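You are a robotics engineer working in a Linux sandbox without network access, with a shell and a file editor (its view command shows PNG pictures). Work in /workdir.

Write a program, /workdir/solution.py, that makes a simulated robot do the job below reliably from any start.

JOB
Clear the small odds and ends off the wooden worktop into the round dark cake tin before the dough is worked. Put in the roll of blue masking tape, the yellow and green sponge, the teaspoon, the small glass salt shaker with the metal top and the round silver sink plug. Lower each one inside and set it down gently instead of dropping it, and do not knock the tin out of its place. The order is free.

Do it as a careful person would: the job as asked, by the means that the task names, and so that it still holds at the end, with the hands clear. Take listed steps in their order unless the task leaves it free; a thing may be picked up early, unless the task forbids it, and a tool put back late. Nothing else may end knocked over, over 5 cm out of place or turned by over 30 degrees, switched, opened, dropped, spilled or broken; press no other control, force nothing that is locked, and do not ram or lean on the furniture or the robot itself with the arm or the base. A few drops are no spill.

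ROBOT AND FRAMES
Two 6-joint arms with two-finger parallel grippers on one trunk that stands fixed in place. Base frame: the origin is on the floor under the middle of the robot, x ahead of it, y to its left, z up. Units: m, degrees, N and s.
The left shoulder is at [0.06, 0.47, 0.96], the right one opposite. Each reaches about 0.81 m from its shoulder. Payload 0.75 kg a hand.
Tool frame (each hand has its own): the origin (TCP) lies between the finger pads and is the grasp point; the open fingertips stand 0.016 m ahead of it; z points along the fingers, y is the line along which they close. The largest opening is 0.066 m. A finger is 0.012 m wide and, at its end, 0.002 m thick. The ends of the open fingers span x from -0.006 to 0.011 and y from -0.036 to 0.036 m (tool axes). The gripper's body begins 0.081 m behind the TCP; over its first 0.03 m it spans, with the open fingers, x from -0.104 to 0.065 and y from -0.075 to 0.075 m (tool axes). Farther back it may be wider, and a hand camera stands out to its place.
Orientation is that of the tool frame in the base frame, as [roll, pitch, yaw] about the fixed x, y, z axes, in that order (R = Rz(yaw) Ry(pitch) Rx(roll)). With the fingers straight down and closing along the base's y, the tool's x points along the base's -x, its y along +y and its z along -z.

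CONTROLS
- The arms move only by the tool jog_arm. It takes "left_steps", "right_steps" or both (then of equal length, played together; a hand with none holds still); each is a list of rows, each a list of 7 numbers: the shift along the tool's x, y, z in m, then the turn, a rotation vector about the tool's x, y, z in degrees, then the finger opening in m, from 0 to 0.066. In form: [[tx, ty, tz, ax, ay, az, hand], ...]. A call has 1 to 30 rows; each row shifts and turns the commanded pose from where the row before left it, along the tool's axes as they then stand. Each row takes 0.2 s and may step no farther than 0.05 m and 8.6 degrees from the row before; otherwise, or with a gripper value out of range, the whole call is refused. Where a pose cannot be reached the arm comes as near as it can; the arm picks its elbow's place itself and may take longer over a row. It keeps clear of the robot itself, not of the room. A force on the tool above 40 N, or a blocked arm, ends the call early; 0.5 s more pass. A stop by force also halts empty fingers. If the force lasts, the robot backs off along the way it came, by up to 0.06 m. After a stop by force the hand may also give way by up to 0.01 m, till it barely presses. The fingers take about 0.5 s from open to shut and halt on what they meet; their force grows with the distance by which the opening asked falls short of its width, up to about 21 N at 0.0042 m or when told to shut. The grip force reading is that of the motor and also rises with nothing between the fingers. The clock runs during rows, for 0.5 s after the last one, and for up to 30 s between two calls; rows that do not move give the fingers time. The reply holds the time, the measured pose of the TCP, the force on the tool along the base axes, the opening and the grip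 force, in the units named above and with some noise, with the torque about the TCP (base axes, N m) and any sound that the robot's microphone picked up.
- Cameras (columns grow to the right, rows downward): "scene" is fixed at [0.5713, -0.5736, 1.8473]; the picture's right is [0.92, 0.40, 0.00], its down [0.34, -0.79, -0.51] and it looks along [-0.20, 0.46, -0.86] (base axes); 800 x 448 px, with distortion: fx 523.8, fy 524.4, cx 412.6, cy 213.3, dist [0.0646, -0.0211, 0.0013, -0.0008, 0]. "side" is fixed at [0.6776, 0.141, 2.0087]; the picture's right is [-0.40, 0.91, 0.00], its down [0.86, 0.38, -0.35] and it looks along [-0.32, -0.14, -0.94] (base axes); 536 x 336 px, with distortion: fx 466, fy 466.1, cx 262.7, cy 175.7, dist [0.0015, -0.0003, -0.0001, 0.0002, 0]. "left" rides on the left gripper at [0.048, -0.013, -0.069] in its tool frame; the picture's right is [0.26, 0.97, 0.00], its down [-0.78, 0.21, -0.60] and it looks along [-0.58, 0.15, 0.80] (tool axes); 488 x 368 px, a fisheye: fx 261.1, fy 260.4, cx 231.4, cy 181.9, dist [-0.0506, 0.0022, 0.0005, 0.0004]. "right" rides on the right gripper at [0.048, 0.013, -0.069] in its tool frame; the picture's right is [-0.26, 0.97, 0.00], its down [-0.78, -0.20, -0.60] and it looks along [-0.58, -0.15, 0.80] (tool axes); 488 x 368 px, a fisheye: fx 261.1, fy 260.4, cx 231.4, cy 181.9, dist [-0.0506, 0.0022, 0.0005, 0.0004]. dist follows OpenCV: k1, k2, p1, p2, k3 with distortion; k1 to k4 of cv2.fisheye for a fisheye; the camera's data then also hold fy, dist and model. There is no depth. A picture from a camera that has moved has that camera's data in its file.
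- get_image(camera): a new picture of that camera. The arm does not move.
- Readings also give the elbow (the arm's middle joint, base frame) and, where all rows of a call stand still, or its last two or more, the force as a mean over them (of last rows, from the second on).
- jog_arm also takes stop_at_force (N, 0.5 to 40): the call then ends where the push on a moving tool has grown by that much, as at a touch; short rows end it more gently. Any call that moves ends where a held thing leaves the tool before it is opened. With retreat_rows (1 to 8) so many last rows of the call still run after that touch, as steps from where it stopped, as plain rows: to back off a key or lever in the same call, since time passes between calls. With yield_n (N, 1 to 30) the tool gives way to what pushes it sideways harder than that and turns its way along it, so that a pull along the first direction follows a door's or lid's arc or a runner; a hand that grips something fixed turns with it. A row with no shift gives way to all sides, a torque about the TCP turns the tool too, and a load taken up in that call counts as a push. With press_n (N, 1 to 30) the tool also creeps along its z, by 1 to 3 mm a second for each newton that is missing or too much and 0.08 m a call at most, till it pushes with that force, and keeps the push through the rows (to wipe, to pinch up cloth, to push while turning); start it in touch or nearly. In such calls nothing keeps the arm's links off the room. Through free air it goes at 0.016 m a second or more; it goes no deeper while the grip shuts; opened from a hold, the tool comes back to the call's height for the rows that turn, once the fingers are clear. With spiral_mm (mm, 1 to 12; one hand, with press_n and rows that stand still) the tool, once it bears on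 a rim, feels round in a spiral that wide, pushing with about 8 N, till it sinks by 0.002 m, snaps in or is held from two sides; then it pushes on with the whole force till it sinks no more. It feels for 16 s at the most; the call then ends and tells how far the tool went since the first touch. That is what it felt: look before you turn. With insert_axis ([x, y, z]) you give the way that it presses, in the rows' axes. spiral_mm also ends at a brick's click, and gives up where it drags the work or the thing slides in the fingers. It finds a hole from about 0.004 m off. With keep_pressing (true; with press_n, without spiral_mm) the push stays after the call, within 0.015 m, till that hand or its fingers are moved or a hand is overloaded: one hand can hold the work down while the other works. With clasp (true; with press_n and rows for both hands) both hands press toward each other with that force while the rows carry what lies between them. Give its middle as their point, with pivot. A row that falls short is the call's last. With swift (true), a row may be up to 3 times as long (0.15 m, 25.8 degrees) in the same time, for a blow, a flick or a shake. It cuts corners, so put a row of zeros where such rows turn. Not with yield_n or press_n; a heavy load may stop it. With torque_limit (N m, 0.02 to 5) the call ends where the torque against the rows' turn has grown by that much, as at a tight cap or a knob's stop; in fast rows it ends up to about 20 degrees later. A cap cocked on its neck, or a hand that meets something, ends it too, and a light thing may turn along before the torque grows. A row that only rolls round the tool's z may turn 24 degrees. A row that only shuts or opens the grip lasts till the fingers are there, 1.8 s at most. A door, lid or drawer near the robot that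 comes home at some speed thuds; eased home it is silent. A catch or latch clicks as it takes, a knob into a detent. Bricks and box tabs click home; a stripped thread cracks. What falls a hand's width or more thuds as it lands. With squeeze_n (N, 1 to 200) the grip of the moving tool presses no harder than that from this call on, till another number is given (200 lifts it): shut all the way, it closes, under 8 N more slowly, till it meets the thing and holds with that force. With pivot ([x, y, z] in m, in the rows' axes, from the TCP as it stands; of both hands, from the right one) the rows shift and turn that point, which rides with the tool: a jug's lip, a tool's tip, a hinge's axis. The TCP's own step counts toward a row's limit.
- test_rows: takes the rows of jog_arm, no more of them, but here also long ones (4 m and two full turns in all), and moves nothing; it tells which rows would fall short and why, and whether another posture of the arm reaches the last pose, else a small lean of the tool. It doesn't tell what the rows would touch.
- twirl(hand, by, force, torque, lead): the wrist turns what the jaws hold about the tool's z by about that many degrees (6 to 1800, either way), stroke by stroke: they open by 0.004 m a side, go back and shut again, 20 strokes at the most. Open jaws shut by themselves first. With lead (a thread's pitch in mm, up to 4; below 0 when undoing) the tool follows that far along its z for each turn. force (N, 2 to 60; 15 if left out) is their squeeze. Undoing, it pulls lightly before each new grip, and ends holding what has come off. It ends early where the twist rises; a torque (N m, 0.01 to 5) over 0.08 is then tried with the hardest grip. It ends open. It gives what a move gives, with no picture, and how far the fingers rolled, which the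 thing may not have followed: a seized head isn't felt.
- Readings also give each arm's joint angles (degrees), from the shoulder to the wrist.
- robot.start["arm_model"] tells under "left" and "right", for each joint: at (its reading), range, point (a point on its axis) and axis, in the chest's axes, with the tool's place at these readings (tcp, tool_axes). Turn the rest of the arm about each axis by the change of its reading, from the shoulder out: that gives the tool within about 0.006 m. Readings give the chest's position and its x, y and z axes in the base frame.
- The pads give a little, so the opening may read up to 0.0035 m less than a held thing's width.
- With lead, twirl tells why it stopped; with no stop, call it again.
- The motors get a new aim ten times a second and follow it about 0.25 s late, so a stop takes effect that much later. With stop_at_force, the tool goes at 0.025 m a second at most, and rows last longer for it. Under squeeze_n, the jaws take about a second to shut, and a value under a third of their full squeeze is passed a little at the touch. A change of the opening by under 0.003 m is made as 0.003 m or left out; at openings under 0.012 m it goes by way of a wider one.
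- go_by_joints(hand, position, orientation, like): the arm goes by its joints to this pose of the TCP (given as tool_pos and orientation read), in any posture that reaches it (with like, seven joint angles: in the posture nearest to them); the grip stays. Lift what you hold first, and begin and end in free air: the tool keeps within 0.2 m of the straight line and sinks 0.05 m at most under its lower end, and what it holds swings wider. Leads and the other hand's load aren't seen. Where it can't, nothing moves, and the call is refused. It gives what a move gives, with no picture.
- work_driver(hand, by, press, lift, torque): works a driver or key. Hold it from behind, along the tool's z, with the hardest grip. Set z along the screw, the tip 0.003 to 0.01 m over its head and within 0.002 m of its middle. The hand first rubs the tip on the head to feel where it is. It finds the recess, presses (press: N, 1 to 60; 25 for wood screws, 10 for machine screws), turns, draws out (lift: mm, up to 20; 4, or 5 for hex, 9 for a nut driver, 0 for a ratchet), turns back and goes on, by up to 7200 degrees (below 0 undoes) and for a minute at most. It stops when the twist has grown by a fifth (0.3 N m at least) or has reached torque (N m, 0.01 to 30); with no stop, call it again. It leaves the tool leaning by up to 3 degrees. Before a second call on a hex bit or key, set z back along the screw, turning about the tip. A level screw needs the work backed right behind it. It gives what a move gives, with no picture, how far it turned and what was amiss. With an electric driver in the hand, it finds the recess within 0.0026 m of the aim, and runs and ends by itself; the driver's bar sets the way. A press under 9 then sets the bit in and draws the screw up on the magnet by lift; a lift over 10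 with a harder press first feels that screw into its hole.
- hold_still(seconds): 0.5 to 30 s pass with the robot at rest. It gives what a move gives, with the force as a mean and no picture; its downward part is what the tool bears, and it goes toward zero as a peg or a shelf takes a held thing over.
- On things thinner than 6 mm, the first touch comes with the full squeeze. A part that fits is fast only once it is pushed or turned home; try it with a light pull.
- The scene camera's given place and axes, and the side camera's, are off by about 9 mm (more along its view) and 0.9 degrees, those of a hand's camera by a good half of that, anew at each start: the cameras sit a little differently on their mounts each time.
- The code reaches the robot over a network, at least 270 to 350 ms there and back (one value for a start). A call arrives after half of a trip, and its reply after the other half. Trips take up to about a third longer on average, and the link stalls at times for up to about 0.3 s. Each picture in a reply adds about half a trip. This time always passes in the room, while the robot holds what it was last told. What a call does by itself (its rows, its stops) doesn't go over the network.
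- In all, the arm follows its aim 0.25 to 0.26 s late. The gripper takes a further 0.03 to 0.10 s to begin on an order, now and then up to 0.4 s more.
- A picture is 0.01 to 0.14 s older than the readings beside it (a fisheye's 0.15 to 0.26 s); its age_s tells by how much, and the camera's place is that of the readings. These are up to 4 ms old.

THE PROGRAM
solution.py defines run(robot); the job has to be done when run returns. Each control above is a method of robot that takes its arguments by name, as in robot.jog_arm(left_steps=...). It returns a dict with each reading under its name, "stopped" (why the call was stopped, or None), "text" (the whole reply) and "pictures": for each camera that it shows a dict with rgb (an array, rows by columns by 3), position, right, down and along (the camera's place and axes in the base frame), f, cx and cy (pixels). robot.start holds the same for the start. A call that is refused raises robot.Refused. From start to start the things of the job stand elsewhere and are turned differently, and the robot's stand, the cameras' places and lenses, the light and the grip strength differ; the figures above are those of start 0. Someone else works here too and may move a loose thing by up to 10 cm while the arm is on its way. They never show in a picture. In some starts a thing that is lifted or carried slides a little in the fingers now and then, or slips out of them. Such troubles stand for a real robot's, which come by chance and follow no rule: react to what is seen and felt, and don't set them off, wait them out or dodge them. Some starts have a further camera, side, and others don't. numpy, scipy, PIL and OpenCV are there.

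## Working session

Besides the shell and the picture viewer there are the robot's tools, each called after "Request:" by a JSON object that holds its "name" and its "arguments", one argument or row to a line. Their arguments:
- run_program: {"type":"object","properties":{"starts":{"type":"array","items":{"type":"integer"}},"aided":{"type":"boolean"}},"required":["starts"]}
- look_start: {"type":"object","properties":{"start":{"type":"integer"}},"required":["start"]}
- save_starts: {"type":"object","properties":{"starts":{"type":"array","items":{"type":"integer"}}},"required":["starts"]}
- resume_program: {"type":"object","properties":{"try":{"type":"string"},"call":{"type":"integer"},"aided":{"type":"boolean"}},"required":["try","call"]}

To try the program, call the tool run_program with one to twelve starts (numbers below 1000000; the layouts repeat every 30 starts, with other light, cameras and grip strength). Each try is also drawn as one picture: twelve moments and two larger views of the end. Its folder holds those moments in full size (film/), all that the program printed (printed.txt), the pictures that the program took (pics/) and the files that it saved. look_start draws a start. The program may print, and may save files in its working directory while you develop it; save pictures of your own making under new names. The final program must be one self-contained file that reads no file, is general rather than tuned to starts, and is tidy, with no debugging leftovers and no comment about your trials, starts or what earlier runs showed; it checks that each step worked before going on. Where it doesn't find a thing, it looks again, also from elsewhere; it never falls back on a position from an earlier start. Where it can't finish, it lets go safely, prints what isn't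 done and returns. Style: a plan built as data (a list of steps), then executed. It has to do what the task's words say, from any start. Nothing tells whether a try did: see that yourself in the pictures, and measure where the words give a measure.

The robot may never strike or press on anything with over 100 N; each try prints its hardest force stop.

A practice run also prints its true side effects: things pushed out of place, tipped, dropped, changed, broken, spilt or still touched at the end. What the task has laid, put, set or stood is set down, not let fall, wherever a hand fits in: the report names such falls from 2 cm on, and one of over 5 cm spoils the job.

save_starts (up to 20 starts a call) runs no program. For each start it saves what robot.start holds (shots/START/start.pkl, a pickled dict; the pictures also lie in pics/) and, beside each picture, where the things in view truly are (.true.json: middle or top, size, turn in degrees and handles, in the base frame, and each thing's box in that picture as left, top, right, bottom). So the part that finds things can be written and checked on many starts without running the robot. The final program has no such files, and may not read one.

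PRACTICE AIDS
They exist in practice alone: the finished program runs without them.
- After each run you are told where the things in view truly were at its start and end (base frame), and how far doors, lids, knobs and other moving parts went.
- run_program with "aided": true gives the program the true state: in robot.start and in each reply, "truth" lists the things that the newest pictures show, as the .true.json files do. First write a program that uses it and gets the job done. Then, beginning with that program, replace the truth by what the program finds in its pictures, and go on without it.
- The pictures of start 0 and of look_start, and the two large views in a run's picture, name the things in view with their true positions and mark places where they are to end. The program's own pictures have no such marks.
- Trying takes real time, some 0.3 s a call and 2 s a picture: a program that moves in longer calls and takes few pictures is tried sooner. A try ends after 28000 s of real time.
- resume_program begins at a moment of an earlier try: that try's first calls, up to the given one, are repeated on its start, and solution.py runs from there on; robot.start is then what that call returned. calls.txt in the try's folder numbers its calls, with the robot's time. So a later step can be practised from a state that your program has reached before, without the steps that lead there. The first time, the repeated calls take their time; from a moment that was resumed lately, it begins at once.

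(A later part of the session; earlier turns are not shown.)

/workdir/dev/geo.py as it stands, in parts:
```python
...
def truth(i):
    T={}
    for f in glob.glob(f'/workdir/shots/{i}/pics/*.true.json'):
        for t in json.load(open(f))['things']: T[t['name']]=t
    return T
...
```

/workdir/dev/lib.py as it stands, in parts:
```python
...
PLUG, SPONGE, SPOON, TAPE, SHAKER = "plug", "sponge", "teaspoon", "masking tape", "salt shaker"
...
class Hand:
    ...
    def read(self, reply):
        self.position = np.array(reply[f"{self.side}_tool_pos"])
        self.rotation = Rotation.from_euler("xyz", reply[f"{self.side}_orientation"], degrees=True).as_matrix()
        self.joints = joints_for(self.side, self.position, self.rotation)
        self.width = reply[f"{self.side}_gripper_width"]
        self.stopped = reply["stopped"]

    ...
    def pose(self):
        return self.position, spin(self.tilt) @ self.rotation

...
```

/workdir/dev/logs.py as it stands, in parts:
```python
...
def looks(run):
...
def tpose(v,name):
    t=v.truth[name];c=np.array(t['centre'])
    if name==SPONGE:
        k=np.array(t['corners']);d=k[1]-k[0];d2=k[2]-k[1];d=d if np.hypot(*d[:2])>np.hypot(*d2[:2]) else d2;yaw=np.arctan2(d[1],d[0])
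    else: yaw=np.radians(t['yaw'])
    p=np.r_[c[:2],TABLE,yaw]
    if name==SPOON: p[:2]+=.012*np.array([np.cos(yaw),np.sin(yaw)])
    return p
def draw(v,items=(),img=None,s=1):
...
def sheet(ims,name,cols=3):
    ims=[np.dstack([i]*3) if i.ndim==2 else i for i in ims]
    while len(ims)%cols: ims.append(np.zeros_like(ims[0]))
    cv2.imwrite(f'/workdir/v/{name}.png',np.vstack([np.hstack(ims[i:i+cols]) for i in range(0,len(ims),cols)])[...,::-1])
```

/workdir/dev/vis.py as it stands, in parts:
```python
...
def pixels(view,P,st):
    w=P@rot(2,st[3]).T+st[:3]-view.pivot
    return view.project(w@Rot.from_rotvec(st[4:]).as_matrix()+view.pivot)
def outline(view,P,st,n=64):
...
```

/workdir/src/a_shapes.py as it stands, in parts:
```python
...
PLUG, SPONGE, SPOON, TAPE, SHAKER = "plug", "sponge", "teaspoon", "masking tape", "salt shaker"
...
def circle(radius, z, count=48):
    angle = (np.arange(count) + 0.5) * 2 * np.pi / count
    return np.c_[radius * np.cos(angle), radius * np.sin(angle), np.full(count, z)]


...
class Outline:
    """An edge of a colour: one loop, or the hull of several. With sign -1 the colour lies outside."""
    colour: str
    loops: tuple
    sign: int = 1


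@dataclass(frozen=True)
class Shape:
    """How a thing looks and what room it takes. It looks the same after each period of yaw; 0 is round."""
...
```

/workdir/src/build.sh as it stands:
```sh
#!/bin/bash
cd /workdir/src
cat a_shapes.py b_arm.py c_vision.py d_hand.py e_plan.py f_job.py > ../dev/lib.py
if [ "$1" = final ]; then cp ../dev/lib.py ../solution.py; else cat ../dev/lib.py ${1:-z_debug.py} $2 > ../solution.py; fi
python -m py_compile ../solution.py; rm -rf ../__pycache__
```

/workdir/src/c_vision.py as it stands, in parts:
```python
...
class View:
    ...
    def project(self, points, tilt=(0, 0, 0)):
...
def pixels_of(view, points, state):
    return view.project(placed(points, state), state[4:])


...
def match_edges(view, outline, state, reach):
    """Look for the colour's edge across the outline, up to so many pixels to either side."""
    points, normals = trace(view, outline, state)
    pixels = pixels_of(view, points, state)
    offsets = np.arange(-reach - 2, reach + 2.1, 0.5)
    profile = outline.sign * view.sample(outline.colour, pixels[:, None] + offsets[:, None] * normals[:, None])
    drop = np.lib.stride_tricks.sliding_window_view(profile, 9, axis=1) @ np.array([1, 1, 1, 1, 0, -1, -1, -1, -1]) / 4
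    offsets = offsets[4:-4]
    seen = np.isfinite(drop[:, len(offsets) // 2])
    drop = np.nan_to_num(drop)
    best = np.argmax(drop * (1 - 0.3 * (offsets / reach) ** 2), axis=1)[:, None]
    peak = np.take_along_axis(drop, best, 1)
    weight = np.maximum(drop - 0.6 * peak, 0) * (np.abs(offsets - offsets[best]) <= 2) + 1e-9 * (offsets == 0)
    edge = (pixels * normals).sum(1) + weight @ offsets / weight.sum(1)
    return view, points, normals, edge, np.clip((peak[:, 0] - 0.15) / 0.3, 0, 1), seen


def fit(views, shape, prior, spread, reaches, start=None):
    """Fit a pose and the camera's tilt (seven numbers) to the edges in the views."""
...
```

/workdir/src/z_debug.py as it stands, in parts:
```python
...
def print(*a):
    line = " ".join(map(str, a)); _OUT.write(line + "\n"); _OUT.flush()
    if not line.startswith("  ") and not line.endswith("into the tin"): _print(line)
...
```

Request:
{"name": "run_program", "arguments": {
  "starts": [1,2,6,7,8,11,12,14,15,16,18,19],
  "aided": true
}}

```text
start 1: the program ran to its end; ended at 166 s after 102 calls; force stops 0; side effects: none; picture: runs/012_start1/film.png
truly, at the start (base frame, m): masking tape middle [0.445, 0.431, 0.912], turned -25.0 degrees; cake tin middle [0.402, -0.024, 0.937], turned -78.0 degrees; sponge middle [0.43, -0.4, 0.916]; teaspoon middle [0.434, 0.239, 0.907], turned 19.0 degrees; salt shaker middle [0.31, 0.196, 0.944], turned 24.0 degrees; plug middle [0.328, -0.25, 0.913], turned -14.0 degrees
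truly, at the end (base frame, m): masking tape middle [0.445, 0.431, 0.912], turned -25.0 degrees; cake tin middle [0.402, -0.024, 0.937], turned -78.0 degrees; sponge middle [0.425, -0.416, 0.916]; teaspoon middle [0.434, 0.239, 0.907], turned 19.0 degrees; salt shaker middle [0.31, 0.196, 0.944], turned 24.0 degrees; plug middle [0.328, -0.25, 0.913], turned -14.0 degrees; salt mill middle [0.45, -0.53, 0.99], turned -90.0 degrees
truly, parts that move: right pantry cupboard door turns from 0 (shut) to 108 (open) degrees: 0 at the start, 0 to 0 on the way, 0 at the end
side right -10
0 pump off[ 0.8 -0.2  0.4] w52.6 g3.3 held 0.943 after 0.948 STUCK
 retry shake 0.916
1 shake off[ 0.7  0.2 -0. ] w52.6 g3.5 held 0.944 after 0.947 STUCK
 retry push 0.916
2 quick off[-1.3  0.1  0.3] w53.8 g3.1 held 0.946 after 0.916 
3 plain off[-0.1  0.6 -1.3] w52.0 g2.8 held 0.945 after 0.935 STUCK
 retry shake 0.916
   !! 112s stopped in row 5 (right hand): the held thing left the tool; the commanded pose is now the measured one []
4 setback the right hand ended 2 mm short (stopped in row 5 (right hand): the held thing left the tool; the commanded po
5 shake off[-0.8 -1.2  0.3] w52.6 g2.8 held 0.945 after 0.916 
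6 quick off[-1.9  0.1 -0.6] w52.2 g3.1 held 0.944 after 0.916 
7 plain off[ 0.6 -0.3  0.5] w54.0 g2.8 held 0.945 after 0.916 
robot 165.6

start 2: the program ran to its end; ended at 174 s after 108 calls; force stops 0; side effects: none; picture: runs/012_start2/film.png
truly, at the start (base frame, m): masking tape middle [0.307, 0.322, 0.912], turned 73.0 degrees; cake tin middle [0.317, -0.084, 0.937], turned -8.0 degrees; sponge middle [0.389, -0.297, 0.916]; teaspoon middle [0.402, 0.215, 0.907], turned 173.0 degrees; salt shaker middle [0.383, 0.118, 0.944], turned 7.0 degrees; plug middle [0.272, -0.339, 0.913], turned -60.0 degrees
truly, at the end (base frame, m): masking tape middle [0.307, 0.322, 0.912], turned 73.0 degrees; cake tin middle [0.317, -0.084, 0.937], turned -8.0 degrees; sponge middle [0.385, -0.301, 0.916]; teaspoon middle [0.402, 0.215, 0.907], turned 173.0 degrees; salt shaker middle [0.383, 0.118, 0.944], turned 7.0 degrees; plug middle [0.272, -0.339, 0.913], turned -60.0 degrees; salt mill middle [0.4, -0.53, 0.99], turned -90.0 degrees
side right -10
0 shake off[-0.7  1.1 -0.8] w54.2 g2.9 held 0.943 after 0.916 
1 quick off[-0.  -1.3 -0.3] w54.2 g2.8 held 0.944 after 0.916 
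2 plain off[-0.5  0.4  0.5] w54.5 g3.5 held 0.944 after 0.916 
3 pump off[-0.1  2.4 -1.5] w47.2 g2.9 held 0.94 after 0.963 STUCK
 retry push 0.916
4 shake off[ 0.3 -1.  -0.5] w54.3 g2.3 held 0.943 after 0.916 
5 quick off[0.2 0.3 0.6] w54.3 g3.6 held 0.944 after 0.916 
6 plain off[ 0.3  0.5 -0. ] w52.8 g3.3 held 0.945 after 0.916 
7 pump off[ 0.  -0.4  0.3] w53.7 g3.4 held 0.946 after 0.939 STUCK
 retry touch 0.926
 retry shake 0.927
 retry push 0.916
robot 173.6

start 6: the program ran to its end; ended at 179 s after 91 calls; force stops 0; side effects: none; picture: runs/012_start6/film.png
truly, at the start (base frame, m): masking tape middle [0.424, 0.362, 0.912], turned 105.0 degrees; cake tin middle [0.4, -0.052, 0.937], turned -83.0 degrees; sponge middle [0.388, -0.379, 0.916]; teaspoon middle [0.454, 0.15, 0.907], turned -137.0 degrees; salt shaker middle [0.351, 0.11, 0.944], turned -104.0 degrees; plug middle [0.416, -0.233, 0.913], turned 123.0 degrees
truly, at the end (base frame, m): masking tape middle [0.424, 0.362, 0.912], turned 105.0 degrees; cake tin middle [0.4, -0.052, 0.937], turned -83.0 degrees; sponge middle [0.384, -0.343, 0.916]; teaspoon middle [0.454, 0.15, 0.907], turned -137.0 degrees; salt shaker middle [0.351, 0.11, 0.944], turned -104.0 degrees; plug middle [0.416, -0.233, 0.913], turned 123.0 degrees; salt mill middle [0.45, -0.53, 0.99], turned -90.0 degrees
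truly, parts that move: right pantry cupboard door turns from 0 (shut) to 108 (open) degrees: 0 at the start, 0 to 0 on the way, 0 at the end
corner right -10
0 shake off[ 0.2 -0.7 -0.2] w36.7 g2.8 held 0.939 after 0.916 
1 quick off[-0.2 -0.   0.3] w34.5 g3.3 held 0.937 after 0.916 
2 plain off[ 1.1  0.  -0.1] w30.8 g2.3 held 0.94 after 0.916 
3 pump off[-0.1 -0.9 -0.6] w32.8 g2.7 held 0.938 after 0.916 
4 shake off[-0.2 -0.4 -0.4] w31.5 g3.1 held 0.938 after 0.916 
5 quick off[ 0.  -0.7 -1. ] w34.3 g2.9 held 0.937 after 0.916 
6 plain off[-0.8  0.  -0.5] w34.5 g3.2 held 0.937 after 0.916 
7 pump off[-0.1  0.2 -0.3] w34.5 g3.4 held 0.938 after 0.916 
robot 178.6

start 7: the program ran to its end; ended at 266 s after 183 calls; force stops 0; side effects: none; picture: runs/012_start7/film.png
truly, at the start (base frame, m): masking tape middle [0.319, 0.438, 0.912], turned 104.0 degrees; cake tin middle [0.383, 0.01, 0.937], turned -90.0 degrees; sponge middle [0.407, -0.242, 0.916]; teaspoon middle [0.39, 0.224, 0.907], turned -64.0 degrees; salt shaker middle [0.243, 0.157, 0.944], turned 133.0 degrees; plug middle [0.287, -0.206, 0.913], turned 118.0 degrees; salt mill middle [0.4, -0.48, 0.99], turned -90.0 degrees
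truly, at the end (base frame, m): masking tape middle [0.319, 0.438, 0.912], turned 104.0 degrees; cake tin middle [0.383, 0.01, 0.937], turned -90.0 degrees; sponge middle [0.399, -0.261, 0.916]; teaspoon middle [0.39, 0.224, 0.907], turned -64.0 degrees; salt shaker middle [0.243, 0.157, 0.944], turned 133.0 degrees; plug middle [0.287, -0.206, 0.913], turned 118.0 degrees; salt mill middle [0.4, -0.48, 0.99], turned -90.0 degrees
truly, parts that move: right pantry cupboard door turns from 0 (shut) to 108 (open) degrees: 0 at the start, 0 to 0 on the way, 0 at the end
side right -10
0 quick off[-0.7 -0.4 -0.2] w48.8 g4.0 held 0.945 after 0.946 STUCK
 retry shake 0.941
 retry push 0.933
 retry touch 0.932
 retry shake 0.948
 retry push 0.927
1 plain off[ 1.1 -0.5  0. ] w50.5 g3.9 held 0.943 after 0.927 STUCK
 retry push 0.916
2 pump off[-0.4  0.9  0.5] w52.4 g3.4 held 0.945 after 0.938 STUCK
 retry touch 0.927
 retry shake 0.935
 retry push 0.916
3 shake off[-0.8  0.5  0.9] w50.0 g3.8 held 0.945 after 0.953 STUCK
 retry shake 0.949
 retry push 0.916
4 quick off[-1.8  0.5  0.7] w51.7 g3.3 held 0.948 after 0.941 STUCK
 retry push 0.927
 retry touch 0.927
 retry shake 0.936
 retry push 0.916
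5 plain off[-0.7  0.5  2.3] w54.5 g3.3 held 0.947 after 0.938 STUCK
 retry touch 0.927
 retry shake 0.916
6 pump off[-1.4 -0.8  0.3] w50.9 g3.6 held 0.945 after 0.947 STUCK
 retry shake 0.946
 retry push 0.926
 retry touch 0.925
 retry shake 0.916
7 shake off[-1.2  0.   0.7] w51.5 g3.7 held 0.946 after 0.952 STUCK
 retry push 0.916
robot 265.0

start 8: the program ran to its end; ended at 192 s after 126 calls; force stops 0; side effects: none; picture: runs/012_start8/film.png
truly, at the start (base frame, m): masking tape middle [0.391, 0.362, 0.912], turned 166.0 degrees; cake tin middle [0.352, -0.11, 0.937], turned -7.0 degrees; sponge middle [0.437, -0.398, 0.916]; teaspoon middle [0.34, 0.173, 0.907], turned 164.0 degrees; salt shaker middle [0.401, 0.075, 0.944], turned -68.0 degrees; plug middle [0.274, -0.446, 0.913], turned 72.0 degrees; salt mill middle [0.4, -0.58, 0.99], turned -90.0 degrees
truly, at the end (base frame, m): masking tape middle [0.391, 0.362, 0.912], turned 166.0 degrees; cake tin middle [0.352, -0.11, 0.937], turned -7.0 degrees; sponge middle [0.395, -0.415, 0.916]; teaspoon middle [0.34, 0.173, 0.907], turned 164.0 degrees; salt shaker middle [0.401, 0.075, 0.944], turned -68.0 degrees; plug middle [0.274, -0.446, 0.913], turned 72.0 degrees; salt mill middle [0.4, -0.58, 0.99], turned -90.0 degrees
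truly, parts that move: right pantry cupboard door turns from 0 (shut) to 108 (open) degrees: 0 at the start, 0 to 0 on the way, 0 at the end
side right -10
0 plain off[ 0.1 -1.1 -0. ] w50.6 g3.8 held 0.944 after 0.916 
1 pump off[ 2.7 -1.5 -1.2] w49.3 g4.1 held 0.943 after 0.94 STUCK
 retry touch 0.93
 retry shake 0.916
2 shake off[ 0.4  0.7 -1.2] w50.2 g3.3 held 0.944 after 0.942 STUCK
 retry shake 0.93
 retry push 0.916
3 quick off[ 1.5  1.  -1.7] w50.2 g3.9 held 0.945 after 0.936 STUCK
 retry push 0.916
   !! 118s stopped in row 5 (right hand): the held thing left the tool; the commanded pose is now the measured one []
4 setback the right hand ended 1 mm short (stopped in row 5 (right hand): the held thing left the tool; the commanded po
5 pump off[1.6 1.8 2.4] w54.4 g3.1 held 0.946 after 0.936 STUCK
 retry shake 0.928
 retry push 0.916
6 shake off[-1.7 -0.1  0.7] w51.2 g3.5 held 0.945 after 0.916 
7 quick off[ 1.   0.4 -0.4] w49.3 g3.1 held 0.943 after 0.934 STUCK
 retry touch 0.926
 retry shake 0.916
robot 191.7

start 11: the program ran to its end; ended at 164 s after 92 calls; force stops 0; side effects: none; picture: runs/012_start11/film.png
truly, at the start (base frame, m): masking tape middle [0.426, 0.303, 0.912], turned 4.0 degrees; cake tin middle [0.374, -0.078, 0.937], turned -178.0 degrees; sponge middle [0.444, -0.477, 0.916]; teaspoon middle [0.476, 0.108, 0.907], turned -19.0 degrees; salt shaker middle [0.39, 0.205, 0.944], turned 176.0 degrees; plug middle [0.415, -0.323, 0.913], turned 156.0 degrees; kitchen scale tare button middle [0.309, 0.705, 0.919], slid to -0.0 (shut 0.0, open 0.002); kitchen scale middle [0.395, 0.76, 0.909], turned -90.0 degrees
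truly, at the end (base frame, m): masking tape middle [0.426, 0.303, 0.912], turned 4.0 degrees; cake tin middle [0.374, -0.078, 0.937], turned -178.0 degrees; sponge middle [0.437, -0.471, 0.916]; teaspoon middle [0.476, 0.108, 0.907], turned -19.0 degrees; salt shaker middle [0.39, 0.205, 0.944], turned 176.0 degrees; plug middle [0.415, -0.323, 0.913], turned 156.0 degrees; salt mill middle [0.45, -0.58, 0.99], turned -90.0 degrees; kitchen scale tare button middle [0.309, 0.705, 0.919], slid to -0.0 (shut 0.0, open 0.002); kitchen scale middle [0.395, 0.76, 0.909], turned -90.0 degrees
truly, parts that move: kitchen scale tare button slides from 0 (shut) to 2 (open) mm: -0 at the start, -0 to -0 on the way, -0 at the end; right pantry cupboard door turns from 0 (shut) to 108 (open) degrees: 0 at the start, 0 to 0 on the way, 0 at the end
side right -30
0 quick off[ 0.9  2.2 -1.2] w42.8 g1.4 held 0.936 after 0.916 
1 plain off[0.2 0.8 0. ] w54.2 g3.6 held 0.944 after 0.916 
2 pump off[ 1.4  1.5 -0.6] w41.0 g1.8 held 0.935 after 0.916 
3 shake off[0.5 0.4 0.9] w54.2 g3.6 held 0.945 after 0.916 
4 quick off[ 1.9 -0.5  0.5] w54.2 g3.3 held 0.943 after 0.916 
5 plain off[-0.4 -1.2  0.6] w54.0 g2.7 held 0.945 after 0.916 
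6 pump off[-0.8 -0.9  0.2] w52.5 g3.1 held 0.944 after 0.916 
7 shake off[-1.3 -0.6  0.9] w54.2 g2.8 held 0.945 after 0.916 
robot 162.9

start 12: the program ran to its end; ended at 182 s after 91 calls; force stops 0; side effects: none; picture: runs/012_start12/film.png
truly, at the start (base frame, m): masking tape middle [0.44, 0.416, 0.912], turned -65.0 degrees; cake tin middle [0.376, -0.079, 0.937], turned -70.0 degrees; sponge middle [0.471, -0.31, 0.916]; teaspoon middle [0.423, 0.154, 0.907], turned 77.0 degrees; salt shaker middle [0.312, 0.241, 0.944], turned -121.0 degrees; plug middle [0.319, -0.312, 0.913], turned 47.0 degrees
truly, at the end (base frame, m): masking tape middle [0.44, 0.416, 0.912], turned -65.0 degrees; cake tin middle [0.376, -0.079, 0.937], turned -70.0 degrees; sponge middle [0.476, -0.344, 0.916]; teaspoon middle [0.423, 0.154, 0.907], turned 77.0 degrees; salt shaker middle [0.312, 0.241, 0.944], turned -121.0 degrees; plug middle [0.319, -0.312, 0.913], turned 47.0 degrees; salt mill middle [0.45, -0.53, 0.99], turned -90.0 degrees
truly, parts that move: right pantry cupboard door turns from 0 (shut) to 108 (open) degrees: 0 at the start, 0 to 0 on the way, 0 at the end
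corner right -10
0 plain off[-1.3  1.6 -1.1] w34.4 g2.5 held 0.934 after 0.916 
1 pump off[-1.5  0.   1.3] w34.4 g3.5 held 0.934 after 0.916 
2 shake off[-0.7  0.3  1.1] w34.7 g3.7 held 0.938 after 0.916 
3 quick off[-0.5  0.5  0.5] w34.7 g2.8 held 0.936 after 0.916 
4 plain off[-0.5 -0.6  1.1] w34.0 g3.3 held 0.939 after 0.916 
5 pump off[-1.5  0.9 -1.8] w32.9 g3.1 held 0.936 after 0.916 
6 shake off[-0.6  0.5 -0.5] w34.4 g3.2 held 0.94 after 0.916 
7 quick off[ 0.5 -0.4 -0.5] w34.0 g3.6 held 0.939 after 0.916 
robot 180.9

start 14: the program ran to its end; ended at 202 s after 115 calls; force stops 0; side effects: sponge is still touched; picture: runs/012_start14/film.png
truly, at the start (base frame, m): masking tape middle [0.399, 0.407, 0.912], turned 13.0 degrees; cake tin middle [0.455, -0.106, 0.937], turned -2.0 degrees; sponge middle [0.54, -0.29, 0.916]; teaspoon middle [0.504, 0.157, 0.907], turned -171.0 degrees; salt shaker middle [0.384, 0.107, 0.944], turned 2.0 degrees; plug middle [0.45, -0.335, 0.913], turned 67.0 degrees; salt mill middle [0.5, -0.53, 0.99], turned -90.0 degrees
truly, at the end (base frame, m): masking tape middle [0.399, 0.407, 0.912], turned 13.0 degrees; cake tin middle [0.455, -0.106, 0.937], turned -2.0 degrees; sponge middle [0.551, -0.26, 0.96]; teaspoon middle [0.504, 0.157, 0.907], turned -171.0 degrees; salt shaker middle [0.384, 0.107, 0.944], turned 2.0 degrees; plug middle [0.45, -0.335, 0.913], turned 67.0 degrees; salt mill middle [0.5, -0.53, 0.99], turned -90.0 degrees; peel board middle [0.966, -0.349, 0.903], turned -90.0 degrees
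side right -10
0 shake off[ 1.8 -1.1 -1.2] w42.9 g1.9 held 0.936 after 0.916 
1 quick off[0.8 0.6 0.5] w46.5 g3.8 held 0.94 after 0.967 STUCK
 retry touch 0.97
 retry shake 0.958
 retry push 0.96
 retry touch 0.961
 retry shake 0.96
2 plain off[-0.2  0.8  1.2] w51.7 g3.0 held 0.97 after 0.975 STUCK
 retry shake 0.965
 retry push 0.966
 retry touch 0.959
 retry shake 0.966
 retry push 0.966
3 pump off[-0.1  1.3 -0. ] w52.0 g3.3 held 0.965 after 0.985 STUCK
 retry push 0.962
 retry touch 0.957
 retry shake 0.961
 retry push 0.962
 retry touch 0.959
no room
robot 201.1

start 15: the program ran to its end; ended at 171 s after 91 calls; force stops 0; side effects: none; picture: runs/012_start15/film.png
truly, at the start (base frame, m): masking tape middle [0.459, 0.277, 0.912], turned 86.0 degrees; cake tin middle [0.375, -0.042, 0.937], turned -112.0 degrees; sponge middle [0.458, -0.309, 0.916]; teaspoon middle [0.44, 0.162, 0.907], turned 158.0 degrees; salt shaker middle [0.294, 0.245, 0.944], turned 146.0 degrees; plug middle [0.343, -0.286, 0.913], turned -16.0 degrees
truly, at the end (base frame, m): masking tape middle [0.459, 0.277, 0.912], turned 86.0 degrees; cake tin middle [0.375, -0.042, 0.937], turned -112.0 degrees; sponge middle [0.459, -0.273, 0.916]; teaspoon middle [0.44, 0.162, 0.907], turned 158.0 degrees; salt shaker middle [0.294, 0.245, 0.944], turned 146.0 degrees; plug middle [0.343, -0.286, 0.913], turned -16.0 degrees; salt mill middle [0.45, -0.53, 0.99], turned -90.0 degrees
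truly, parts that move: right pantry cupboard door turns from 0 (shut) to 108 (open) degrees: 0 at the start, 0 to 0 on the way, 0 at the end
corner right -10
0 quick off[ 0.5 -0.6 -0.7] w35.3 g2.8 held 0.937 after 0.916 
1 plain off[-0.6  0.  -1.3] w38.4 g2.7 held 0.941 after 0.916 
2 pump off[ 0.6  0.1 -0.1] w34.3 g3.5 held 0.937 after 0.916 
3 shake off[ 0.9  0.5 -0.9] w32.3 g3.9 held 0.936 after 0.916 
4 quick off[0.8 0.1 0.4] w32.3 g3.5 held 0.937 after 0.916 
5 plain off[-0.4  0.  -0.4] w34.9 g3.2 held 0.935 after 0.916 
6 pump off[ 1.6 -0.9 -1. ] w30.7 g3.7 held 0.938 after 0.916 
7 shake off[ 0.3 -0.1 -0.3] w34.9 g3.0 held 0.937 after 0.916 
robot 170.7

start 16: the program ran to its end; ended at 183 s after 119 calls; force stops 0; side effects: none; picture: runs/012_start16/film.png
truly, at the start (base frame, m): masking tape middle [0.394, 0.374, 0.912], turned 102.0 degrees; cake tin middle [0.346, -0.029, 0.937], turned -6.0 degrees; sponge middle [0.434, -0.307, 0.916]; teaspoon middle [0.424, 0.22, 0.907], turned -96.0 degrees; salt shaker middle [0.251, 0.136, 0.944], turned -8.0 degrees; plug middle [0.267, -0.365, 0.913], turned -111.0 degrees
truly, at the end (base frame, m): masking tape middle [0.394, 0.374, 0.912], turned 102.0 degrees; cake tin middle [0.346, -0.029, 0.937], turned -6.0 degrees; sponge middle [0.426, -0.309, 0.916]; teaspoon middle [0.424, 0.22, 0.907], turned -96.0 degrees; salt shaker middle [0.251, 0.136, 0.944], turned -8.0 degrees; plug middle [0.267, -0.365, 0.913], turned -111.0 degrees; salt mill middle [0.4, -0.53, 0.99], turned -90.0 degrees; peel board middle [0.866, -0.349, 0.903], turned -90.0 degrees
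side right -10
0 plain off[ 0.6 -0.4  1.8] w51.1 g4.2 held 0.945 after 0.916 
1 pump off[-0.2  0.1  1.9] w54.7 g2.8 held 0.946 after 0.916 
2 shake off[ 0.9 -0.1  1. ] w52.6 g2.9 held 0.947 after 0.937 STUCK
 retry touch 0.925
 retry shake 0.916
3 quick off[ 0.3  0.6 -0.5] w51.1 g3.1 held 0.944 after 0.916 
4 plain off[-0.3 -0.4 -0.2] w49.7 g4.3 held 0.945 after 0.916 
5 pump off[ 0.8  0.6 -0. ] w50.0 g3.2 held 0.946 after 0.945 STUCK
 retry touch 0.936
 retry shake 0.916
6 shake off[-0.1  0.5  1.1] w54.4 g2.7 held 0.945 after 0.95 STUCK
 retry shake 0.943
 retry push 0.916
7 quick off[-0.2  0.   2.1] w53.3 g3.8 held 0.945 after 0.937 STUCK
 retry push 0.916
robot 182.6

start 18: the program ran to its end; ended at 177 s after 92 calls; force stops 0; side effects: none; picture: runs/012_start18/film.png
truly, at the start (base frame, m): masking tape middle [0.447, 0.325, 0.912], turned 11.0 degrees; cake tin middle [0.39, -0.139, 0.937], turned 69.0 degrees; sponge middle [0.465, -0.352, 0.916]; teaspoon middle [0.417, 0.054, 0.907], turned 5.0 degrees; salt shaker middle [0.339, 0.254, 0.944], turned 163.0 degrees; plug middle [0.365, -0.463, 0.913], turned -147.0 degrees; kitchen scale tare button middle [0.309, 0.705, 0.919], slid to -0.0 (shut 0.0, open 0.002); kitchen scale middle [0.395, 0.76, 0.909], turned -90.0 degrees
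truly, at the end (base frame, m): masking tape middle [0.447, 0.325, 0.912], turned 11.0 degrees; cake tin middle [0.39, -0.139, 0.937], turned 69.0 degrees; sponge middle [0.461, -0.325, 0.916]; teaspoon middle [0.417, 0.054, 0.907], turned 5.0 degrees; salt shaker middle [0.339, 0.254, 0.944], turned 163.0 degrees; plug middle [0.365, -0.463, 0.913], turned -147.0 degrees; salt mill middle [0.45, -0.58, 0.99], turned -90.0 degrees; kitchen scale tare button middle [0.309, 0.705, 0.919], slid to -0.0 (shut 0.0, open 0.002); kitchen scale middle [0.395, 0.76, 0.909], turned -90.0 degrees
truly, parts that move: kitchen scale tare button slides from 0 (shut) to 2 (open) mm: -0 at the start, -0 to -0 on the way, -0 at the end; right pantry cupboard door turns from 0 (shut) to 108 (open) degrees: 0 at the start, 0 to 0 on the way, 0 at the end
corner right -10
0 shake off[-0.6 -0.4  0.5] w33.1 g3.4 held 0.946 after 0.916 
1 quick off[ 0.6 -0.2 -1.1] w34.3 g3.2 held 0.945 after 0.916 
2 plain off[-0.3  0.6  0.7] w21.1 g3.2 held 0.94 after 0.916 
3 pump off[ 0.3 -1.   0.3] w36.3 g3.1 held 0.945 after 0.916 
4 shake off[ 0.3 -1.5  0.4] w33.9 g3.3 held 0.945 after 0.916 
5 quick off[-0.7 -0.3  0.3] w34.7 g3.3 held 0.946 after 0.916 
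6 plain off[ 0.1 -0.2  0.4] w36.3 g2.8 held 0.945 after 0.916 
7 pump off[-0.4  0.6  0.6] w34.7 g3.1 held 0.947 after 0.916 
robot 176.6

start 19: the program ran to its end; ended at 214 s after 136 calls; force stops 0; side effects: none; picture: runs/012_start19/film.png
truly, at the start (base frame, m): masking tape middle [0.447, 0.445, 0.912], turned 122.0 degrees; cake tin middle [0.38, -0.059, 0.937], turned -64.0 degrees; sponge middle [0.469, -0.32, 0.916]; teaspoon middle [0.376, 0.222, 0.907], turned -3.0 degrees; salt shaker middle [0.292, 0.126, 0.944], turned -121.0 degrees; plug middle [0.338, -0.297, 0.913], turned 147.0 degrees
truly, at the end (base frame, m): masking tape middle [0.447, 0.445, 0.912], turned 122.0 degrees; cake tin middle [0.38, -0.059, 0.937], turned -64.0 degrees; sponge middle [0.462, -0.327, 0.916]; teaspoon middle [0.376, 0.222, 0.907], turned -3.0 degrees; salt shaker middle [0.292, 0.126, 0.944], turned -121.0 degrees; plug middle [0.338, -0.297, 0.913], turned 147.0 degrees; salt mill middle [0.45, -0.53, 0.99], turned -90.0 degrees
truly, parts that move: right pantry cupboard door turns from 0 (shut) to 108 (open) degrees: 0 at the start, 0 to 0 on the way, 0 at the end
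side right -10
0 quick off[ 0.4  0.9 -0.8] w53.0 g3.1 held 0.943 after 0.916 
1 plain off[-0.5 -0.2  0.6] w52.2 g3.7 held 0.943 after 0.916 
2 pump off[-0.6 -0.9  0.7] w50.8 g3.8 held 0.943 after 0.947 STUCK
 retry touch 0.938
 retry shake 0.916
3 shake off[-0.4 -0.1 -0.1] w54.0 g3.1 held 0.944 after 0.941 STUCK
 retry shake 0.916
4 quick off[0.1 0.9 1.2] w52.2 g3.6 held 0.944 after 0.933 STUCK
 retry push 0.916
5 plain off[ 0.1  0.7 -0.5] w52.2 g3.5 held 0.944 after 0.93 STUCK
 retry touch 0.931
 retry shake 0.937
 retry push 0.916
6 pump off[ 0.1 -0.2  2.2] w51.0 g3.9 held 0.944 after 0.947 STUCK
 retry shake 0.93
 retry push 0.916
7 shake off[ 0.6 -0.7 -0.8] w52.2 g3.1 held 0.944 after 0.953 STUCK
 retry push 0.916
robot 212.9
```

```bash
cd /workdir; cat > dev/w3.py <<'E'
from logs import *
ims=[]
for r in ['012_start6','012_start12','012_start15','012_start18']:
    L=looks(r);n=0
    for i,v in enumerate(L):
        if v.width<0.06:
            t=v.truth[SPONGE];k=np.array(t['corners']);k0=np.array(L[i-1].truth[SPONGE]['corners']);k1=np.array(L[i+1].truth[SPONGE]['corners'])
            print(r,i,round(v.width*1e3),((k-k0)[:,2]*1e3).round(),'moved',((k1-k0)[:,:2].mean(0)*1e3).round(), 'tool',((np.array(t['centre'])-v.pivot)@v.rot*1e3).round())
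            if n in (0,2,5): ims.append(draw(v))
            if n==0: ims.append(draw(L[i-1]))
            n+=1
sheet(ims,'w3',4)
E
cd dev; python w3.py
```

```text
012_start6 4 37 [ 9. 35. 28. 34.] moved [-1.  4.] tool [-37. -10.  11.]
012_start6 7 34 [ 9. 28. -1. 11.] moved [-1.  6.] tool [-34. -11.  12.]
012_start6 10 31 [14. 13.  2.  7.] moved [1. 4.] tool [-38. -11.   9.]
012_start6 13 33 [-2. 34.  0. 34.] moved [0. 3.] tool [-37. -10.  11.]
012_start6 16 32 [-1.  8.  1.  9.] moved [-1.  4.] tool [-37. -11.  12.]
012_start6 19 34 [-3. 29.  0. 11.] moved [0. 3.] tool [-35. -11.  14.]
012_start6 22 34 [-4.  1.  0. 23.] moved [-2.  7.] tool [-34. -11.  14.]
012_start6 25 34 [10. 30.  1. 12.] moved [-2.  7.] tool [-35. -12.  11.]
012_start12 4 34 [19. 38. 11. -4.] moved [ 3. -6.] tool [-31.  11.  15.]
012_start12 7 34 [-8.  9. 12. -1.] moved [-1. -6.] tool [-32.  11.  12.]
012_start12 10 35 [-6. 31.  6. 21.] moved [ 1. -5.] tool [-33.  13.   8.]
012_start12 13 35 [-5. 37.  1. 13.] moved [ 2. -5.] tool [-33.  12.  12.]
012_start12 16 34 [19.  6.  9. 10.] moved [-2. -3.] tool [-33.  12.   9.]
012_start12 19 33 [21. 40.  2. 10.] moved [ 1. -4.] tool [-31.  12.  17.]
012_start12 22 34 [-4. 34.  9. 21.] moved [ 0. -2.] tool [-32.  11.  11.]
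012_start12 25 34 [-3. 39.  4. 16.] moved [ 1. -3.] tool [-32.  12.  13.]
012_start15 4 35 [-3. 29. 25. 22.] moved [-2.  8.] tool [-32. -10.  11.]
012_start15 7 38 [24. 18. 22.  4.] moved [0. 2.] tool [-30.  -9.  10.]
012_start15 10 34 [-3. 30. 25.  8.] moved [-1.  5.] tool [-32. -10.  10.]
012_start15 13 32 [-4.  3. -1.  7.] moved [1. 4.] tool [-31.  -9.  11.]
012_start15 16 32 [9. 6. 0. 7.] moved [1. 4.] tool [-33. -10.  10.]
012_start15 19 35 [ 8.  1. -2.  9.] moved [1. 5.] tool [-30. -10.  13.]
012_start15 22 31 [-1.  8.  0.  7.] moved [1. 4.] tool [-34.  -9.  11.]
012_start15 25 35 [-3. 31.  0. 21.] moved [0. 4.] tool [-32.  -9.  12.]
012_start18 4 33 [17. 29. 31. 56.] moved [-0.  3.] tool [ 41. -12.  15.]
012_start18 7 34 [28. 25.  4.  5.] moved [-1.  3.] tool [ 40. -10.  16.]
012_start18 10 21 [26. 15. 21.  8.] moved [3. 6.] tool [ 46. -11.  20.]
012_start18 13 36 [28. 38.  3. 32.] moved [0. 4.] tool [ 41. -11.  15.]
012_start18 16 34 [28. 38.  5.  5.] moved [-2.  3.] tool [ 40. -10.  15.]
012_start18 19 35 [ 4. 40.  5. 29.] moved [-1.  4.] tool [ 42. -11.  14.]
012_start18 22 36 [28. 26.  4.  6.] moved [-1.  2.] tool [ 39. -11.  16.]
012_start18 25 35 [ 6. 42.  5. 56.] moved [-1.  3.] tool [ 42. -11.  13.]
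```

View /workdir/v/w3.png

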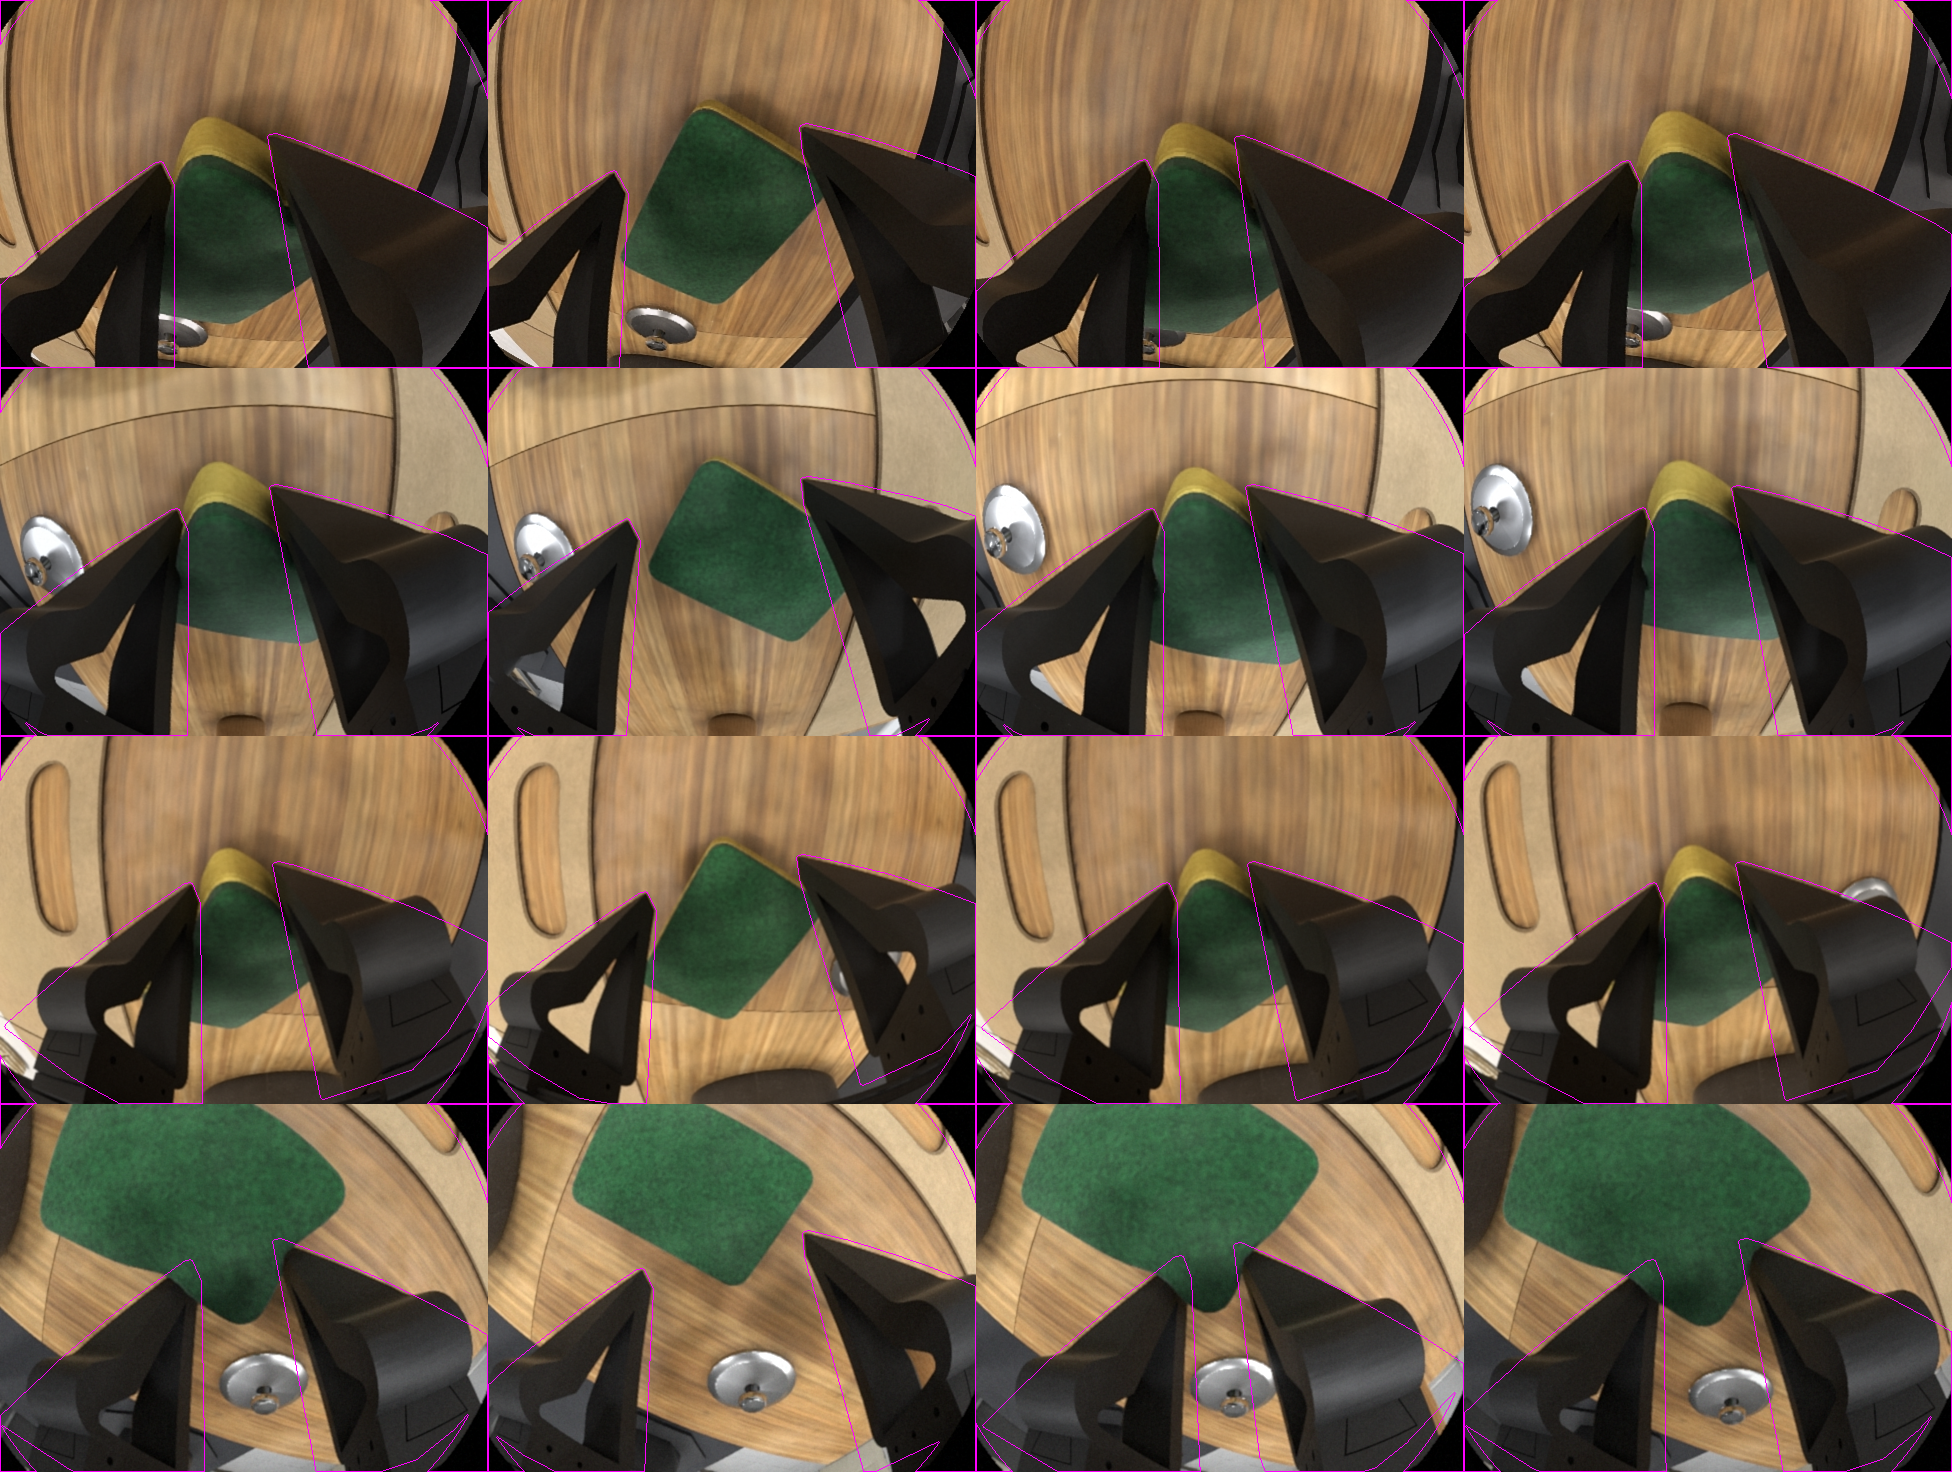

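```bash
cd /workdir/src; python - <<'E'
import re
s=open('a_shapes.py').read()
s=s.replace('''    """An edge of a colour: one loop, or the hull of several. With sign -1 the colour lies outside."""
    colour: str
    loops: tuple
    sign: int = 1
''','''    """An edge of a colour: one loop, or the hull of several. With sign -1 the colour lies outside."""
    colour: str
    loops: tuple
    sign: int = 1
    behind: np.ndarray = None
''')
open('a_shapes.py','w').write(s)
s=open('c_vision.py').read()
s=s.replace('''    drop = np.nan_to_num(drop)
''','''    if outline.behind is not None:
        cover = cv2.convexHull(pixels_of(view, outline.behind, state).astype(np.float32))
        seen &= [cv2.pointPolygonTest(cover, pixel, False) < 0 for pixel in pixels.tolist()]
    drop = np.nan_to_num(drop) * seen[:, None]
''')
open('c_vision.py','w').write(s)
E
./build.sh; cd ../dev; cat > w5.py <<'E'
from logs import *
import pickle
V=[]
for r in ['010_start2','010_start1','010_start7','010_start3','009_start1','009_start7']:
    L=looks(r)
    ids=[i for i,v in enumerate(L) if v.load is None and SHAKER in v.truth and np.linalg.norm(v.pivot[:2]-tpose(v,SHAKER)[:2])<0.14 and v.pivot[2]<1.12]
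    ids=[i for i in ids if not L[i].hidden[tuple(np.clip(L[i].project(tpose(L[i],SHAKER)[:3]+[0,0,.08],L[i].tilt).astype(int),0,[487,367])[::-1])]]
    ids=ids[::max(1,len(ids)//6)][:7];print(r,ids)
    V+=[L[i] for i in ids]
pickle.dump(V,open('shk.pkl','wb'))
def shape(p):
    rs,lo,hi,r2,z2,r1,z1=np.array(p)/1e3
    cap=(circle(r1,z1),circle(r2,z2))
    return Shape((Outline('metal',cap),Outline('metal',(circle(rs,lo),circle(rs,hi)),behind=np.vstack([circle(.0175,.064),circle(.0175,.076)]))),((0,0,0,.021,.088),))
sp=np.array([.015,.015,.004,0,.02,.02,.01])
st=[]
p=[15,6,50,8,86,15.4,76]
for v in V:
    c=[fit([v],shape(p),np.r_[tpose(v,SHAKER),v.tilt],sp,(12,8,5,3,3),np.r_[tpose(v,SHAKER)+[a,b,0,0],v.tilt]) for a in (-.012,0,.012) for b in (-.012,0,.012)]
    f=max(c,key=lambda s:s.share);st.append(np.r_[f.pose,f.tilt])
def score(p,keep=False):
    out=[fit([v],shape(p),np.r_[tpose(v,SHAKER),v.tilt],sp,(5,3,3),s) for v,s in zip(V,st)]
    if keep: st[:]=[np.r_[f.pose,f.tilt] for f in out]
    return np.mean([f.quality for f in out]),out
best=score(p)[0];print(best)
for stp in (2,1,.5):
  for rep in range(2):
    for i in range(6):
        for d in (stp,-stp):
            while True:
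                q=list(p);q[i]+=d*(.5 if i in (0,5) else 1);s=score(q)[0]
                if s>best+1e-4: best,p=s,q
                else: break
    best=score(p,True)[0];print(p,best,flush=True)
ims=[]
for v,f in zip(V,score(p)[1]):
    print(((f.pose-tpose(v,SHAKER))[:3]*1e3).round(),round(f.quality,2),round(f.share,2),np.degrees(f.tilt-v.tilt).round(1))
    c=v.project(f.pose[:3]+[0,0,.05],f.tilt);x,y=np.clip(c.astype(int),70,[488-70,368-70])
    ims.append(draw(v,[(shape(p).outlines,np.r_[f.pose,f.tilt],(0,255,0))],s=2)[2*y-140:2*y+140,2*x-140:2*x+140])
sheet(ims,'w5',7)
E
python w5.py
```

```text
010_start2 [8, 79, 80, 82, 84, 86, 88]
010_start1 [8, 121, 131, 133, 135, 137, 139]
010_start7 [8]
010_start3 [8]
009_start1 [60, 119, 120, 128, 135, 142]
009_start7 [120, 121]
0.3883635618740556
[15, 8, 50, 6, 84, 15.4, 76] 0.42279551689767425
[15, 4, 50, 8, 84, 15.4, 76] 0.43966748818987705
[15.5, 3, 49, 8, 83, 15.9, 76] 0.4495780146802302
[15.5, 1, 49, 10, 83, 15.9, 76] 0.4623149515053
[15.75, 0.0, 48.5, 9.5, 83, 15.9, 76] 0.46523786093510333
[15.75, 0.5, 48.5, 9.5, 83, 15.9, 76] 0.4657999761464548
[ 1.  7. -5.] 0.55 0.43 [ 0.3 -0.5 -0. ]
[ 5. 21. -7.] 0.74 0.59 [-1.5 -1.3 -0. ]
[ 6. 21. -4.] 0.5 0.48 [-0.9 -0.1 -0. ]
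[ 4. 23. -5.] 0.51 0.49 [-1.2 -0.2 -0. ]
[ 4. 23. -5.] 0.5 0.49 [-1.2 -0.4 -0. ]
[ 4. 24. -5.] 0.46 0.45 [-1.2 -0.5 -0. ]
[ 8. 21.  7.] 0.28 0.28 [ 0.2  1.1 -0.1]
[-1. -5. -4.] 0.48 0.37 [ 0.5 -0.1  0. ]
[0. 0. 0.] 0.0 0.0 [0. 0. 0.]
[-9. -1.  1.] 0.63 0.52 [ 0.4 -0.2  0. ]
[-10.  -1.   1.] 0.63 0.52 [ 0.2 -0.1  0. ]
[-9. -1.  0.] 0.62 0.51 [ 0.1 -0.1  0. ]
[-10.  -1.   1.] 0.61 0.51 [ 0.1 -0.1  0. ]
[-9. -1.  0.] 0.63 0.52 [ 0.2 -0.2  0. ]
[-6. -7. -2.] 0.5 0.39 [0.7 0.2 0. ]
[ 5.  4. -4.] 0.48 0.37 [ 0.1 -0.2 -0. ]
[0. 0. 0.] 0.0 0.0 [0. 0. 0.]
[-4. -3. -2.] 0.68 0.44 [ 0.1 -0.   0. ]
[-4. -2.  0.] 0.57 0.36 [0. 0. 0.]
[ 15. -21.  -0.] 0.25 0.2 [0.2 0.2 0. ]
[ 15. -21.  -0.] 0.25 0.2 [0.2 0.2 0. ]
[ 16. -21.  -0.] 0.25 0.2 [0.2 0.2 0. ]
[ 2. -5. -1.] 0.61 0.37 [ 0.1 -0.   0. ]
[ 2. -3.  1.] 0.45 0.27 [-0. -0.  0.]
```

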